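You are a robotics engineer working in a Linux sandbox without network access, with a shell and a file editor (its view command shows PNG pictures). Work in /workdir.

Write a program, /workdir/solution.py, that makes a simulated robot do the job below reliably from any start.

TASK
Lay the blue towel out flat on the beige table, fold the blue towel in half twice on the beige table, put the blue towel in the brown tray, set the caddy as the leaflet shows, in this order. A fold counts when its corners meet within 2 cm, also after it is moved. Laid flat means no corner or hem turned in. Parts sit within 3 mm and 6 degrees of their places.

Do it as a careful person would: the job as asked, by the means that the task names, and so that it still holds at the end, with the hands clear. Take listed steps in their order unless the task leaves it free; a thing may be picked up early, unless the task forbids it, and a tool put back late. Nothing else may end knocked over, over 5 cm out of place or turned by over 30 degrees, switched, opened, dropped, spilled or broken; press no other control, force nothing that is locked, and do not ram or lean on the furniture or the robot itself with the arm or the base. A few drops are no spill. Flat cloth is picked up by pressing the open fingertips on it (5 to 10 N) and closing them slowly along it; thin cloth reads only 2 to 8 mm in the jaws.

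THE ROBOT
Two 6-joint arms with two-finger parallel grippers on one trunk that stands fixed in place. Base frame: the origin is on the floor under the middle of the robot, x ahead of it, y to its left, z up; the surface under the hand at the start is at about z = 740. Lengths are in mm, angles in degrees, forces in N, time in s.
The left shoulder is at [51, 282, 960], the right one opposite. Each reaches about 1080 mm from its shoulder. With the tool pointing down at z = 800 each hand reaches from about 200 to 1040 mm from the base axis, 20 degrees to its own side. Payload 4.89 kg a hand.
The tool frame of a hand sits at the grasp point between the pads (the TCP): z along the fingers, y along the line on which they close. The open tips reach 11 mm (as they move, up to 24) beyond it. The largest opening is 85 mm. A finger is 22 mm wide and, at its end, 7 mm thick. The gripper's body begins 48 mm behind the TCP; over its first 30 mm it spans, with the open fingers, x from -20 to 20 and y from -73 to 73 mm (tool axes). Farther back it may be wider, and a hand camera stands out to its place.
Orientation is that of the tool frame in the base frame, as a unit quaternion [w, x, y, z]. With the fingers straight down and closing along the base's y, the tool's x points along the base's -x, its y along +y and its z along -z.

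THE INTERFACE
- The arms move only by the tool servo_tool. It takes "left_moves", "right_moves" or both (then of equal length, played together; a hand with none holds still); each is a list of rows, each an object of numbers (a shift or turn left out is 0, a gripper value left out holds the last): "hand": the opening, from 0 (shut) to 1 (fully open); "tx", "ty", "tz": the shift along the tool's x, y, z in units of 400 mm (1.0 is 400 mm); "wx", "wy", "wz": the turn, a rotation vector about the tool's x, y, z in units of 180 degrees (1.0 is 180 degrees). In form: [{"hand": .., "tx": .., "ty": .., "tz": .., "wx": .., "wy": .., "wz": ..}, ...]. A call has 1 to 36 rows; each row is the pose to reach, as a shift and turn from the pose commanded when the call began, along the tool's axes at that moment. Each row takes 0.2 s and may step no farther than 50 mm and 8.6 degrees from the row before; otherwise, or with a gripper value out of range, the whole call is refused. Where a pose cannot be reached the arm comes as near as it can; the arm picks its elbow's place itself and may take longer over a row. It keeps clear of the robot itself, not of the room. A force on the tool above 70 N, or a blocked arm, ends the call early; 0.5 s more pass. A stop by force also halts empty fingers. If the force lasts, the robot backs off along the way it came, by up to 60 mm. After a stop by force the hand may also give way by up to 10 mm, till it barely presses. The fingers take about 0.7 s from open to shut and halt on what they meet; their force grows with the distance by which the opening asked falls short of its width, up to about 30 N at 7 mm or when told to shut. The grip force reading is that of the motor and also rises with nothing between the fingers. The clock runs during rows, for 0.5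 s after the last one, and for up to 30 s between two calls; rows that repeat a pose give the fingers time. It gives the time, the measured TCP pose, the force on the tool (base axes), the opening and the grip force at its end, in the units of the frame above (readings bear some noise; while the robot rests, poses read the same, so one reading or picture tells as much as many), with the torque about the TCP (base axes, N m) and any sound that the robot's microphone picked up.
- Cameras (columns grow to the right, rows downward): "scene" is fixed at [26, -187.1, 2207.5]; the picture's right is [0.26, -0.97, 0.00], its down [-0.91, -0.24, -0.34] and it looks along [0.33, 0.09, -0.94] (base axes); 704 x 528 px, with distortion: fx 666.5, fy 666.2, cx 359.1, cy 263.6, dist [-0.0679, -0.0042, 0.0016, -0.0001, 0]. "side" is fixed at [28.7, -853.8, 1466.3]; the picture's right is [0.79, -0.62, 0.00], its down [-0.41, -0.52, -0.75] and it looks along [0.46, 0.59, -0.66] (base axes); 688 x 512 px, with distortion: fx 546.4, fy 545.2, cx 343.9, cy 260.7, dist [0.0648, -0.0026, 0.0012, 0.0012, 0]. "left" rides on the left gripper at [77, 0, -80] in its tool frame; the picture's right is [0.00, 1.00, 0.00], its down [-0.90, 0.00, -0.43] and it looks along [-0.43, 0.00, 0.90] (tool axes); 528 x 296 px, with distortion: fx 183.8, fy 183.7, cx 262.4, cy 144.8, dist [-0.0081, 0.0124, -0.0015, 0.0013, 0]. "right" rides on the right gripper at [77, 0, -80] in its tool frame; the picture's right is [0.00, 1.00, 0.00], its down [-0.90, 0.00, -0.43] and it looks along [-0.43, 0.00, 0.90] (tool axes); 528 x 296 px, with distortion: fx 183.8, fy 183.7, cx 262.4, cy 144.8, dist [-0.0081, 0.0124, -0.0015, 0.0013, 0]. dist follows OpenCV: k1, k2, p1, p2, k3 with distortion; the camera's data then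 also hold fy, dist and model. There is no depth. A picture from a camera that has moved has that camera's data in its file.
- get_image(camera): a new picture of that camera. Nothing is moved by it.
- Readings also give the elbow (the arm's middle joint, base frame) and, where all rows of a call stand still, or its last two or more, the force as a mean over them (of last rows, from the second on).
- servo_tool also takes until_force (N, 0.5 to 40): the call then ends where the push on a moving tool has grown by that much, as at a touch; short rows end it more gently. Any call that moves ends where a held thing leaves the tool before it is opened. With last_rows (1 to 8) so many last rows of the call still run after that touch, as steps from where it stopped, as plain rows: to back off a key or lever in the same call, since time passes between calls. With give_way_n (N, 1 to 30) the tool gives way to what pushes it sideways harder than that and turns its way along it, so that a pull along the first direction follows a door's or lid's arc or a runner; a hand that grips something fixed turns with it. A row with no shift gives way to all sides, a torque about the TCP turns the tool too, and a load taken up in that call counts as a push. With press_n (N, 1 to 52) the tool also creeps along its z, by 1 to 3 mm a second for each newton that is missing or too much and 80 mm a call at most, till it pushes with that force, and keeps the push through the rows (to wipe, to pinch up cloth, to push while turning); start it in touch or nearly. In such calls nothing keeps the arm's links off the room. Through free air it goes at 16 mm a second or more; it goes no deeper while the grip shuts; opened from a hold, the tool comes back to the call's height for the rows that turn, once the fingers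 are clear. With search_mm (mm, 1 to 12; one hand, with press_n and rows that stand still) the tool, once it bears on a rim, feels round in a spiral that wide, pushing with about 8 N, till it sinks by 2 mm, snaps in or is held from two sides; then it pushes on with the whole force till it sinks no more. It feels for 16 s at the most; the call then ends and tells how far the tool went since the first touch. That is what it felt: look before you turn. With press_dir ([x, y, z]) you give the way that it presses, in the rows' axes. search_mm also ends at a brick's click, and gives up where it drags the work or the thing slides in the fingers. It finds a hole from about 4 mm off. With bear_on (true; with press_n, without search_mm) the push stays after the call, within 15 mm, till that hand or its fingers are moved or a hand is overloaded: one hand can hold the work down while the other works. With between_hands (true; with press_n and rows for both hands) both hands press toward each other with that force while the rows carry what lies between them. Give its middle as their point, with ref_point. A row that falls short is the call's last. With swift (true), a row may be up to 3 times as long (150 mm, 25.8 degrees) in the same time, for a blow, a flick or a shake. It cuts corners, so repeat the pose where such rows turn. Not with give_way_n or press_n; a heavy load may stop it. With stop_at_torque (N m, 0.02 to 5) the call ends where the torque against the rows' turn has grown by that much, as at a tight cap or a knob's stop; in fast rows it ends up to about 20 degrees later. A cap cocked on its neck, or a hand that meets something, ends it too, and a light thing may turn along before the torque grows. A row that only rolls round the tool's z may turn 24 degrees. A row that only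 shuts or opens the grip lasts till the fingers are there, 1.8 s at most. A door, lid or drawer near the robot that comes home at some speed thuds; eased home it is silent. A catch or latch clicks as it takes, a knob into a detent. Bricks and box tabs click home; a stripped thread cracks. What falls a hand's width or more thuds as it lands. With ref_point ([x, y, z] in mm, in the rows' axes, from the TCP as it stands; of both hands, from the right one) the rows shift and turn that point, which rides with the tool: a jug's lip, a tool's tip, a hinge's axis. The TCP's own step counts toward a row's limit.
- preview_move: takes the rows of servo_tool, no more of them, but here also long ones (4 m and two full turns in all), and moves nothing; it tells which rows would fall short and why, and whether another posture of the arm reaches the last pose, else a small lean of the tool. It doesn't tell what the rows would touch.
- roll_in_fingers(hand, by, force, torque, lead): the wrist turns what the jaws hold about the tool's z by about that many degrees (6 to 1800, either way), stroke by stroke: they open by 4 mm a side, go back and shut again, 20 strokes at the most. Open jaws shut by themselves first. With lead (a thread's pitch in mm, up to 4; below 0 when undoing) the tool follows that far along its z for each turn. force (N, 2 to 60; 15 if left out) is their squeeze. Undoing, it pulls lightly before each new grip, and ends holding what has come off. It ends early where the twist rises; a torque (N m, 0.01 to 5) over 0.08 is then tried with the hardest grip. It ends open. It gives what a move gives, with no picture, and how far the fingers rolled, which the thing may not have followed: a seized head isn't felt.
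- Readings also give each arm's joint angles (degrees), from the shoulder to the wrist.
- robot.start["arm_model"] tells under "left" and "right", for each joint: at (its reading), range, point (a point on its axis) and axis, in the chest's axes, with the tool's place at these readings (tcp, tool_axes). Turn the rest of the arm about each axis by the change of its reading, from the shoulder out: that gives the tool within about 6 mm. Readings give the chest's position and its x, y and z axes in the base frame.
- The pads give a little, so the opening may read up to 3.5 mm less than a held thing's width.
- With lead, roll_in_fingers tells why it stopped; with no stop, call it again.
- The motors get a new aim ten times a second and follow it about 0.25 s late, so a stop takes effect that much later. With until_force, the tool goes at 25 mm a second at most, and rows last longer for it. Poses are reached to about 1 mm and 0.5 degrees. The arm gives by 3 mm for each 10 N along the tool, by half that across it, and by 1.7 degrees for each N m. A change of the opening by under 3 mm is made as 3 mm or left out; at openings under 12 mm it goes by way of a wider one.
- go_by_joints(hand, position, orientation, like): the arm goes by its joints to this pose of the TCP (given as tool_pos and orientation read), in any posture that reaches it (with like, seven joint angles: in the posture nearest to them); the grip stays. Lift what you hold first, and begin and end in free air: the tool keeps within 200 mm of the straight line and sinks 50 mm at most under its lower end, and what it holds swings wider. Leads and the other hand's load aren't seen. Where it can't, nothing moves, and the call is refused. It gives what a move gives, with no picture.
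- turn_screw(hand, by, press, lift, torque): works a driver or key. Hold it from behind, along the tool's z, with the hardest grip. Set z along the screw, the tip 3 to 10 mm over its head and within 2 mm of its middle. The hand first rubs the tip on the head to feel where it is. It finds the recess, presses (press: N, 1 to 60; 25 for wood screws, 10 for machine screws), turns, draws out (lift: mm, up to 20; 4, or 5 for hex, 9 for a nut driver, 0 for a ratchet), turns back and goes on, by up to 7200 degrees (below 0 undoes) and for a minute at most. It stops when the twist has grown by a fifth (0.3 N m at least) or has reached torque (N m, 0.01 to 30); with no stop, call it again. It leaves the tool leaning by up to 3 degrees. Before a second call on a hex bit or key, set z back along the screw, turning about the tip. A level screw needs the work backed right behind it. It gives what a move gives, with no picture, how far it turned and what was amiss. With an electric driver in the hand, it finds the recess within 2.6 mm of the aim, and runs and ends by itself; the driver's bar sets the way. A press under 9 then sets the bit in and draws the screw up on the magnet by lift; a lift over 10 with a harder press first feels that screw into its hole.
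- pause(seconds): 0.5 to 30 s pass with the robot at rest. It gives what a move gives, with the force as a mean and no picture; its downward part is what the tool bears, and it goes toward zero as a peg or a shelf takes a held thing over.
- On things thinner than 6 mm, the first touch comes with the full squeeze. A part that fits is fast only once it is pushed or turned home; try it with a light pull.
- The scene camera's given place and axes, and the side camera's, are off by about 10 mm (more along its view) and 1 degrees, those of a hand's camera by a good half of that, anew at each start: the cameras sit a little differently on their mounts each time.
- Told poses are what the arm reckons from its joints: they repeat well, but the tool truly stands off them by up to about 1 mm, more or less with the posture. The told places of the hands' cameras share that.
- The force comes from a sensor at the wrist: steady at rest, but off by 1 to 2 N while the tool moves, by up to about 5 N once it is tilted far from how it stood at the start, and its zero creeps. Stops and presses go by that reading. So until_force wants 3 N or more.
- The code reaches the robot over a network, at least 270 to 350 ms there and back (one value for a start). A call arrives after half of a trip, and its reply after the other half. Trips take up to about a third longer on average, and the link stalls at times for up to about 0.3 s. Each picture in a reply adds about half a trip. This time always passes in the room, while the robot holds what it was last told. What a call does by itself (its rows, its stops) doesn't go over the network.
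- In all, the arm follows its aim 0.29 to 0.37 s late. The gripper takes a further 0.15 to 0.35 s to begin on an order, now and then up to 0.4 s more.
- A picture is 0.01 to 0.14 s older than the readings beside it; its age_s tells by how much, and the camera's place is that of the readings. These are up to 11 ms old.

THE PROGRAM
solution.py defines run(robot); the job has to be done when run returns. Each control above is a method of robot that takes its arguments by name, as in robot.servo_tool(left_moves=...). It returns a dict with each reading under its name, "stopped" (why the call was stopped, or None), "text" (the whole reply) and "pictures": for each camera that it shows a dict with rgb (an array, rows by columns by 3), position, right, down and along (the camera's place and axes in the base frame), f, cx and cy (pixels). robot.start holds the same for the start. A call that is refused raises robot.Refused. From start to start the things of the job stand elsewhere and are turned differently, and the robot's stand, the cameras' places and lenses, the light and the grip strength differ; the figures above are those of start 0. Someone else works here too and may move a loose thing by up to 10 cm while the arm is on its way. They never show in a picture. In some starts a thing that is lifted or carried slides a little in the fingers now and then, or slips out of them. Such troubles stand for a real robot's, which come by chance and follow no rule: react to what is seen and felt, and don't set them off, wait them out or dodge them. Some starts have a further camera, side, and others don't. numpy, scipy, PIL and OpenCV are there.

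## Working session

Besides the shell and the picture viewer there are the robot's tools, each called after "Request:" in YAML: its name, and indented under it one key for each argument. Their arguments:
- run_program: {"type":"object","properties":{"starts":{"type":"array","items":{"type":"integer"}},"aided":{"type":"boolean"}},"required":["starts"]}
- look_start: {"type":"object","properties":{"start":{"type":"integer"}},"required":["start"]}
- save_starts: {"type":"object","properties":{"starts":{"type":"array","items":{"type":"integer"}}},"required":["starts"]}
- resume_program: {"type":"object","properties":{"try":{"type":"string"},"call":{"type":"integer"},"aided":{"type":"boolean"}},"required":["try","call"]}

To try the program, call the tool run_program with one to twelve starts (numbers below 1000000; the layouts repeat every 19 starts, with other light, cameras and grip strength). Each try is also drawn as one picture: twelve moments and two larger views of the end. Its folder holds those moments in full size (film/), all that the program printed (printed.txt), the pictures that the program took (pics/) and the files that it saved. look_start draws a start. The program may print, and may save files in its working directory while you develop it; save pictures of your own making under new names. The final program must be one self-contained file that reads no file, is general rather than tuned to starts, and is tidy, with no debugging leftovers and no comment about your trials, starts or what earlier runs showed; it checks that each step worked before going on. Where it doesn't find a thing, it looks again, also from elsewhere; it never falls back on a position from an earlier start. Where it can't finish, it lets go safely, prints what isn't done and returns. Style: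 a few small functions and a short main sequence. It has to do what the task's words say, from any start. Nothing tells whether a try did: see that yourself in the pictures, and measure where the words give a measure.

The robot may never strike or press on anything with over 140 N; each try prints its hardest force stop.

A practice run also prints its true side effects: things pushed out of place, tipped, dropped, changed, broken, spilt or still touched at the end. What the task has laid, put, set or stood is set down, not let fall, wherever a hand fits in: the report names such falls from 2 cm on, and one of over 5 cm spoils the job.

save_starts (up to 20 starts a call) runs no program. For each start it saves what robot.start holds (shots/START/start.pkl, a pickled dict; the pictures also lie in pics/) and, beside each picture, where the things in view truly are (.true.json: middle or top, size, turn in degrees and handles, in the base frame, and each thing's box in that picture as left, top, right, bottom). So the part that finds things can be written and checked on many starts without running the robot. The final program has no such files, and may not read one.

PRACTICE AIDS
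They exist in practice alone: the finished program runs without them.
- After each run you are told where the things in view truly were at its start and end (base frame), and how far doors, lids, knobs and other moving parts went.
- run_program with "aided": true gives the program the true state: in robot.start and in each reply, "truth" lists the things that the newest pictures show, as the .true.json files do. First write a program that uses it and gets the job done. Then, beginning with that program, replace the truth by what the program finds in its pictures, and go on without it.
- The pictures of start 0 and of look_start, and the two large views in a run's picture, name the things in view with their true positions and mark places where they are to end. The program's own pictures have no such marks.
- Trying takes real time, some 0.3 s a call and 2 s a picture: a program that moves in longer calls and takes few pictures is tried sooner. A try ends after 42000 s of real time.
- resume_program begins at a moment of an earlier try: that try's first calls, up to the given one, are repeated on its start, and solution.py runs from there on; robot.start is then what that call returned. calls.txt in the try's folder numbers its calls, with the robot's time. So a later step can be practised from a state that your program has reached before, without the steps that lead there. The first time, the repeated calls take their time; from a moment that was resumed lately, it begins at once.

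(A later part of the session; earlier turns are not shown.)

View /workdir/v/a.png

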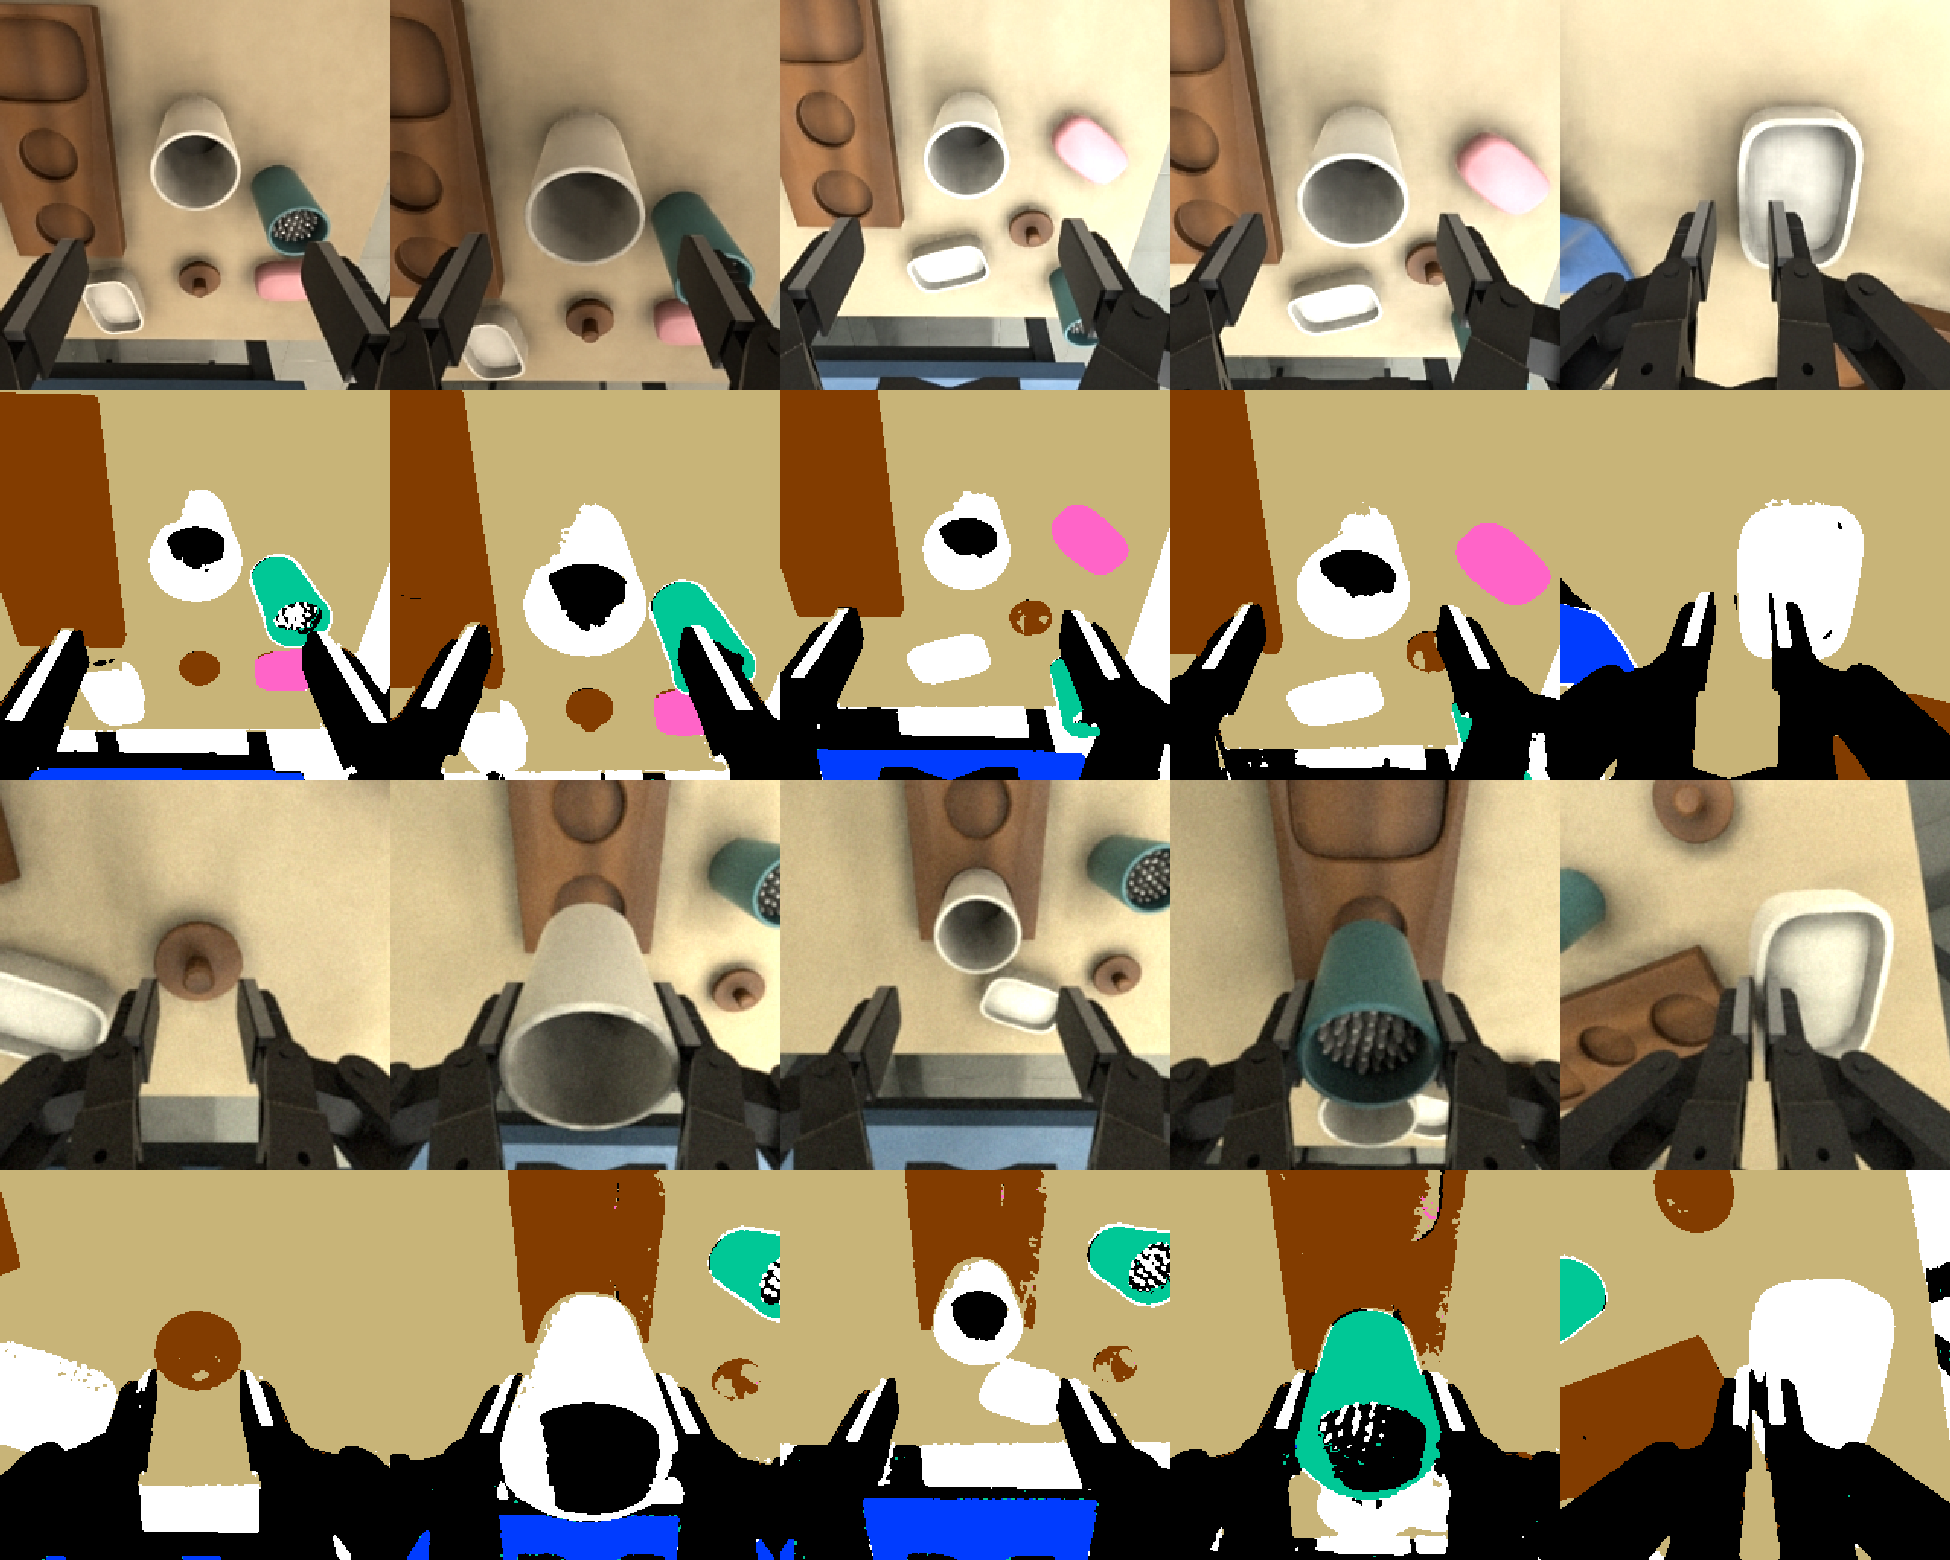

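```bash
cd /workdir && ls src exp runs | head -100 && cat src/base.py
```

```text
exp:
common.py
e1.py
e2.py
e3.py
e4.py
e5.py
e6.py
e7.py
e8.py

runs:
002_start8
003_start10
004_start10
004_start11
004_start15
004_start2
005_start10
005_start18
005_start2
005_start3
005_start4
005_start5
006_start1
006_start2
006_start3
006_start4
007_start12
007_start2
007_start4
007_start8
008_start2
009_start1
009_start12
009_start14
009_start15
009_start16
009_start18
009_start4
009_start5
009_start8
009_start9
010_start14
010_start17
010_start18

src:
base.py
calib.py
calib_klt.py
dev.py
parts.py
room.py
shapes.py
view.py
view_old.py
import copy
import itertools
import math
from collections import namedtuple

import cv2
import numpy as np
from scipy import ndimage, optimize
from scipy.spatial.transform import Rotation

HANDS = ("left", "right")
SIDE = {"left": 1, "right": -1}
OTHER = {"left": "right", "right": "left"}
ARM_BASE = {"left": np.array([60.0, 420.0]), "right": np.array([60.0, -420.0])}
UP = np.array([0.0, 0.0, 1.0])
TABLE_Z = 740.0
OPEN = 85.0


class Trouble(Exception):
    """A step that could not be done."""


# ---------------------------------------------------------------- geometry

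def size(v):
    return float(np.linalg.norm(v))


def unit(v):
    return np.asarray(v, float) / max(size(v), 1e-9)


def at(xy, z):
    return np.array([xy[0], xy[1], z], float)


def lifted(places, z):
    return np.concatenate([places, np.full_like(places[..., :1], z)], -1)


def heading(v):
    return math.degrees(math.atan2(v[1], v[0]))


def along(angle):
    return np.array([math.cos(math.radians(angle)), math.sin(math.radians(angle))])


def across(v):
    return np.array([-v[1], v[0]])


def wrap(angle, period=360.0):
    return (angle + period / 2) % period - period / 2


def rotation(degrees):
    return Rotation.from_rotvec(np.radians(degrees)).as_matrix()


def tool_axes(yaw, lean):
    """Fingers down, turned by yaw, then swung so that the tips lean along the level vector lean (degrees)."""
    return rotation([lean[1], -lean[0], 0]) @ rotation(UP * yaw) @ np.diag([-1.0, 1.0, -1.0])


def tip_reach(width):
    """How far the fingertips stand beyond the TCP at this opening."""
    return 24.0 - 57.15 + math.sqrt(57.15 ** 2 - (width / 2 - 5.5) ** 2)


def bearing(hand, point):
    return heading(np.asarray(point[:2]) - ARM_BASE[hand])


def distance(hand, point):
    return size(np.asarray(point[:2]) - ARM_BASE[hand])


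def lean_to_reach(hand, point):
    """The least outward lean with which the arm reaches this point."""
    for lean in range(0, 76, 3):
        cos, sin = along(lean)
        out = math.sqrt(max((distance(hand, point) - 242 * sin) ** 2 - 127 ** 2, 0)) - 100 * cos
        if math.hypot(out, point[2] + 242 * cos - 100 * sin - 960) < 795:
            break
    return along(bearing(hand, point)) * lean


# ---------------------------------------------------------------- motion

Pose = namedtuple("Pose", "pos yaw lean width", defaults=(None,) * 4)


class Rig:
    """The robot, moved by poses in the base frame. A pose's fields left as None keep their value."""

    def __init__(self, robot):
        self.robot = robot
        self.state = dict(robot.start)
        self.aim = {h: Pose(yaw=0.0, width=OPEN) for h in HANDS}
        self.aim = {h: self.commanded(h) for h in HANDS}

    def position(self, hand):
        return np.array(self.state[hand + "_tool_pos"], float)

    def axes(self, hand):
        return Rotation.from_quat(np.roll(self.state[hand + "_orientation"], -1)).as_matrix()

    def width(self, hand):
        return self.state[hand + "_gripper_width"]

    def force(self, hand):
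        return np.array(self.state[hand + "_contact_force"], float)

    def commanded(self, hand):
        """The pose that the motors aim at: the measured one, less what the arm gives under load."""
        axes, last = self.axes(hand), self.aim[hand]
        push = axes.T @ self.force(hand)
        give = axes @ (push * (0.15, 0.15, 0.3)) * (size(push) > 3)
        lean = unit(axes[:2, 2]) * math.degrees(math.atan2(size(axes[:2, 2]), -axes[2, 2]))
        yaw = heading(rotation([-lean[1], lean[0], 0]) @ -axes[:, 0])
        return Pose(self.position(hand) - give, last.yaw + wrap(yaw - last.yaw), lean, last.width)

    def legs(self, hand, poses):
        chain = [self.aim[hand]]
        for pose in poses:
            chain.append(Pose(*(old if new is None else np.array(new, float) for old, new in zip(chain[-1], pose))))
        return list(zip(chain, chain[1:]))

    def rows(self, hand, steps):
        origin, axes = self.commanded(hand).pos, self.axes(hand)
        rows = []
        for step in steps:
            shift = axes.T @ (step.pos - origin) / 400
            spin = Rotation.from_matrix(axes.T @ tool_axes(step.yaw, step.lean)).as_rotvec() / math.pi
            values = [*shift, *spin, np.clip(step.width / OPEN, 0, 1)]
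            rows.append(dict(zip(("tx", "ty", "tz", "wx", "wy", "wz", "hand"), map(float, values))))
        return rows

    def move(self, paths, speed=210.0, jaw_speed=500.0, hold=0, **options):
        """Take the hands through their lists of poses together. Returns why they fell short, or None."""
        legs = {h: self.legs(h, poses) for h, poses in paths.items()}
        counts = [max(row_count(a, b, speed, jaw_speed) for a, b in group) for group in zip(*legs.values())]
        steps = {h: [Pose(*(x + (y - x) * k / n for x, y in zip(a, b))) for (a, b), n in zip(legs[h], counts) for k in range(1, n + 1)]
                 for h in legs}
        for first in range(0, sum(counts) + hold, 36):
            part = {h: (s + s[-1:] * hold)[first:first + 36] for h, s in steps.items()}
            self.state.update(self.robot.servo_tool(**{h + "_moves": self.rows(h, s) for h, s in part.items()}, **options))
            why = self.settle({h: s[-1] for h, s in part.items()}, "press_n" in options)
            if why:
                return why
        return None

    def settle(self, goals, pressed):
        """Note where the hands stand after a call, and tell why if that is not at their goals."""
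        why = self.state["stopped"]
        for hand, goal in goals.items():
            self.aim[hand] = goal
            true = self.commanded(hand)
            short = size(true.pos - goal.pos) > 7 or size([true.yaw - goal.yaw, *(true.lean - goal.lean)]) > 3
            if short or pressed or self.state["stopped"]:
                self.aim[hand] = true._replace(yaw=wrap(true.yaw))
            if short and not pressed:
                why = why or f"the {hand} arm fell short"
        return why

    def go(self, hand, pos=None, yaw=None, lean=None, width=None, **options):
        return self.move({hand: [Pose(pos, yaw, lean, width)]}, **options)

    def picture(self, camera):
        self.state.update(self.robot.get_image(camera=camera))
        return self.state["pictures"][camera]


def row_count(a, b, speed, jaw_speed):
    swing = size([b.yaw - a.yaw, size(b.lean - a.lean)])
    return max(1, math.ceil(max(size(b.pos - a.pos) / speed, swing / 36, abs(b.width - a.width) / jaw_speed) / 0.2 - 1e-6))
```

```bash
cd /workdir && cat src/view.py src/shapes.py
```

```text
# ---------------------------------------------------------------- pictures

# Colours as log(red / green) and log(blue / green), counted from the table's own beige.
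TINTS = [("beige", 0, 0), ("white", -0.055, 0.10), ("white", -0.09, 0.19), ("teal", -0.24, 0.11), ("teal", -0.45, 0.16),
         ("brown", 0.21, -0.14), ("pink", 0.18, 0.19), ("blue", -0.30, 0.40), ("blue", -0.55, 0.58)]


def paint(rgb):
    """A mask for each colour of the job's things."""
    light = np.log(cv2.GaussianBlur(rgb.astype(np.float32), (0, 0), 0.8) + 2)
    tint = light[..., ::2] - light[..., 1:2]
    weight = np.exp(-(((tint - (0.12, -0.26)) / (0.14, 0.10)) ** 2).sum(-1) + light[..., 1])
    counts = np.histogram2d(*tint.reshape(-1, 2).T, 100, [(-0.5, 0.5)] * 2, weights=weight.ravel())[0]
    peak = np.array(np.unravel_index(ndimage.gaussian_filter(counts, 1).argmax(), counts.shape)) / 100 - 0.495
    table = np.abs(tint - peak).max(-1) < 0.03
    tint -= tint[table].mean(0)
    nearest = np.argmin([(tint[..., 0] - a) ** 2 + (tint[..., 1] - b) ** 2 for _, a, b in TINTS], 0)
    shade = light.max(-1) - np.median(light[table].max(-1))
    masks = {name: np.isin(nearest, [k for k, t in enumerate(TINTS) if t[0] == name]) for name, _, _ in TINTS}
    return {name: mask & (shade > (-0.9 if name in ("beige", "white", "pink") else -1.7)) for name, mask in masks.items()}


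class Chart:
    """A level square of the room as a picture: rows run along x, columns along y."""

    def __init__(self, centre, half, step):
        self.corner, self.step = np.asarray(centre[:2], float) - half, step
        self.grid = self.place(np.moveaxis(np.indices((int(2 * half / step) + 1,) * 2), 0, -1))

    def place(self, cells):
        return self.corner + np.asarray(cells) * self.step

    def cell(self, places):
        return (np.asarray(places)[..., :2] - self.corner) / self.step

    def read(self, image, places):
        return sample(image, self.cell(places)[..., ::-1])

    def outline(self, mask):
        rims = cv2.findContours(mask.astype(np.uint8), cv2.RETR_EXTERNAL, cv2.CHAIN_APPROX_NONE)[0]
        return self.place(max(rims, key=len)[:, 0, ::-1])


def sample(image, pixels):
    """The image's values at these (column, row) places; 0 outside it."""
    return ndimage.map_coordinates(image, np.moveaxis(pixels, -1, 0)[::-1], output=float, order=1)


class View:
    """A picture with its camera, to go between pixels and the base frame."""

    def __init__(self, picture, on_hand=True):
        self.rgb = picture["rgb"]
        self.masks, self.distances = paint(self.rgb), {}
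        self.clear = np.pad(np.ones(np.subtract(self.rgb.shape[:2], 6), np.float32), 3)
        if on_hand:
            self.clear[160:, :215] = self.clear[160:, -215:] = self.clear[280:] = 0
        self.origin = np.array(picture["position"], float)
        self.axes = Rotation.from_matrix(np.array([picture[k] for k in ("right", "down", "along")]).T).as_matrix()
        self.lens = np.array([[picture["f"], 0, picture["cx"]], [0, picture.get("fy", picture["f"]), picture["cy"]], [0, 0, 1.0]])
        self.dist = np.array(picture.get("dist", np.zeros(5)), float)

    def mounted(self, error):
        """This view with the camera shifted (mm) and turned (degrees) along its own axes."""
        view = copy.copy(self)
        view.origin, view.axes = self.origin + self.axes @ error[:3], self.axes @ rotation(error[3:])
        return view

    def pixels(self, points):
        q = (np.asarray(points, float) - self.origin) @ self.axes
        depth = np.maximum(q[..., 2], 1e-3)
        x, y = np.clip(q[..., 0] / depth, -1.8, 1.8), np.clip(q[..., 1] / depth, -1.8, 1.8)
        k1, k2, p1, p2, k3 = self.dist
        r2 = x * x + y * y
        radial = 1 + r2 * (k1 + r2 * (k2 + r2 * k3))
        u = x * radial + 2 * p1 * x * y + p2 * (r2 + 2 * x * x)
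        v = y * radial + p1 * (r2 + 2 * y * y) + 2 * p2 * x * y
        return np.stack([u, v], -1) * np.diag(self.lens)[:2] + self.lens[:2, 2]

    def rays(self, pixels):
        flat = cv2.undistortPoints(np.asarray(pixels, float).reshape(-1, 1, 2), self.lens, self.dist)[:, 0]
        rays = np.c_[flat, np.ones(len(flat))] @ self.axes.T
        return rays / np.linalg.norm(rays, axis=1, keepdims=True)

    def on_level(self, pixels, z):
        rays = self.rays(pixels)
        return (self.origin + rays * ((z - self.origin[2]) / np.minimum(rays[:, 2:], -0.01)))[:, :2]

    def plan(self, image, chart, z):
        """What this image shows of the chart's places at height z."""
        return sample(image * self.clear, self.pixels(lifted(chart.grid, z)))

    def edges(self, colour):
        """Each pixel's distance from the patches of this colour, below 0 within them."""
        if colour not in self.distances:
            mask = ndimage.binary_fill_holes(cv2.medianBlur(self.masks[colour].astype(np.uint8), 3))
            signed = np.where(mask, 0.5 - ndimage.distance_transform_edt(mask), ndimage.distance_transform_edt(~mask) - 0.5)
            self.distances[colour] = cv2.GaussianBlur(signed, (0, 0), 0.8)
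        return self.distances[colour]


# ---------------------------------------------------------------- rigid things

def ring(length, width, radius, z):
    """A rounded rectangle at height z, its length along x."""
    angles = np.radians(np.arange(4)[:, None] * 90 + np.linspace(0, 90, 9))
    corners = np.array([(1, 1), (-1, 1), (-1, -1), (1, -1)])[:, None] * (length / 2 - radius, width / 2 - radius)
    return lifted((corners + radius * np.stack([np.cos(angles), np.sin(angles)], -1)).reshape(-1, 2), z)


class Shape:
    """A thing's colour and its hull, as rings (length, width, corner radius, height) above its foot."""

    def __init__(self, name, colour, *rings):
        self.name, self.colour = name, colour
        self.points = np.concatenate([ring(*r) for r in rings])
        self.length, self.width, _, self.height = np.max(rings, 0)
        self.round = self.length == self.width


MUG = Shape("mug", "white", (54, 54, 27, 2), (56, 56, 28, 20), (56, 56, 28, 88))
JAR = Shape("bud jar", "teal", (45, 45, 22.5, 2), (48, 48, 24, 40), (48, 48, 24, 70))
LID = Shape("jar lid", "brown", (48, 48, 24, 7), (48, 48, 24, 12.5), (15, 15, 7.5, 29))
DISH = Shape("soap dish", "white", (85, 55, 17, 4), (88, 58, 19, 22))
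SOAP = Shape("soap", "pink", (63, 33, 12, 0), (73, 43, 18, 7), (73, 43, 18, 20), (63, 33, 12, 24))
CADDY = Shape("caddy", "brown", (234, 110, 1, 0), (234, 110, 1, 18))
TRAY = Shape("tray", "brown", (310, 220, 10, 5), (310, 220, 10, 35))
MUG_SEAT, JAR_SEAT, DISH_SEAT = 77.5, 0.0, -77.0
RIM = 100


def posed(points, pose, foot):
    cos, sin = along(pose[2])
    return points @ np.array([[cos, sin, 0], [-sin, cos, 0], [0, 0, 1]]) + at(pose, foot)


def silhouette(view, shape, pose, foot):
    """The points of a shape that make its outline in this view, as far as the view is clear."""
    pixels = view.pixels(posed(shape.points, pose, foot))
    hull = cv2.convexHull(pixels.astype(np.float32), returnPoints=False)[:, 0]
    hull = np.r_[hull, hull[0]]
    run = np.r_[0, np.cumsum(np.linalg.norm(np.diff(pixels[hull], axis=0), axis=1))]
    points = np.stack([np.interp(np.linspace(0, run[-1], RIM, endpoint=False), run, c) for c in shape.points[hull].T], -1)
    return points[sample(view.clear, view.pixels(posed(points, pose, foot))) > 0.99]


def misfit(view, shape, points, pose, foot):
    """By how many pixels these outline points miss the edge of the thing's colour; pose[3] allows for blur."""
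    return sample(view.edges(shape.colour), view.pixels(posed(points, pose, foot))) - pose[3]


def best_fit(residuals_for, values):
    """Robust least squares from coarse to fine; the outlines are renewed for each round."""
    for scale in (4.0, 1.5, 0.7):
        values = optimize.least_squares(residuals_for(values), values, loss="cauchy", f_scale=scale, max_nfev=25, xtol=1e-5).x
    return values


def fit(view, shape, guess, foot):
    """The pose (x, y, turn) near the guess that suits the picture best, and the blur that goes with it."""
    def residuals_for(start):
        points = silhouette(view, shape, start, foot)
        return lambda pose: np.r_[(pose - [*start[:3], 0]) * (0.02, 0.02, 0.02, 0.8), misfit(view, shape, points, pose, foot)]
    return best_fit(residuals_for, np.array([*guess[:3], 0.0]))


def agreement(view, shape, pose, foot):
    """The share of the thing's outline that the view bears out."""
    gaps = misfit(view, shape, silhouette(view, shape, pose, foot), pose, foot)
    return np.sum(np.abs(gaps) < 1.2) / RIM * (abs(pose[3]) < 2.5)


def covered(view, shape, pose, foot):
    """The pixels that a thing would cover."""
    hull = cv2.convexHull(view.pixels(posed(shape.points, pose, foot)).round().astype(np.int32))
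    return cv2.fillConvexPoly(np.zeros(view.clear.shape, np.uint8), hull, 1)


def blobs(view, shape, foot):
    """Rough poses of the patches that have the thing's colour and about its size."""
    labels = ndimage.label(view.edges(shape.colour) < -1)[0]
    for label in np.flatnonzero(np.bincount(labels.ravel())[1:] > 30) + 1:
        pixels = np.argwhere(labels == label)[:, ::-1]
        middle, sides, turn = cv2.minAreaRect(view.on_level(pixels, foot + shape.height / 2).astype(np.float32))
        guess = np.array([*middle, turn + 90 * (sides[0] < sides[1])])
        if 0.4 < len(pixels) / (covered(view, shape, guess, foot).sum() + 1) < 1.6:
            yield guess


def spot(views, shape, near, within, foot=TABLE_Z, least=0.65):
    """Search views for a thing near a pose. Returns its pose, or None."""
    poses = [fit(view, shape, guess, foot) for view in views for guess in [near, *blobs(view, shape, foot)]
             if size(guess[:2] - near[:2]) < within]
    shares = [sorted(agreement(view, shape, pose, foot) for view in views)[-3:] for pose in poses]
    best = np.argmax(np.sum(shares, 1))
    spot.share = shares[best]
    if max(shares[best]) < least:
        return None
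    return at(poses[best], near[2] + wrap(poses[best][2] - near[2], 180))


def is_gone(view, shape, pose, foot):
    """Whether bare table shows where the thing should be."""
    inside = cv2.erode(covered(view, shape, pose, foot), np.ones((9, 9))) > 0
    return np.sum(inside & view.masks["beige"]) > 0.02 * inside.sum()


def facing_the_mug(view, caddy):
    """The caddy's pose with its x toward the mug's recess: the rims of the recesses are dark."""
    def rim_light(pose):
        rim = ring(DISH.width, DISH.length, 19, CADDY.height) + (DISH_SEAT, 0, 0)
        light = view.rgb.mean(-1)
        return np.mean(sample(ndimage.grey_opening(-light, 9) + light, view.pixels(posed(rim, pose, TABLE_Z))))
    return min((caddy, caddy + (0, 0, 180)), key=rim_light)


def mount_error(views, shape, guess):
    """How a hand camera truly sits: the shift and turn with which all its views agree on a thing. None if they don't."""
    def residuals_for(start):
        rims = [silhouette(view.mounted(start[:6]), shape, start[6:], TABLE_Z) for view in views]
        return lambda x: np.concatenate([x[:6] / (6, 6, 6, 0.6, 0.6, 0.6), (x - start) * 0.02] + [
            misfit(view.mounted(x[:6]), shape, rim, x[6:], TABLE_Z) for view, rim in zip(views, rims)])
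    values = best_fit(residuals_for, np.r_[np.zeros(6), guess, 0])
    mount_error.info = np.mean(np.abs(residuals_for(values)(values)) < 1), values[9]
    return values[:6] if np.mean(np.abs(residuals_for(values)(values)) < 1) > 0.8 else None
```

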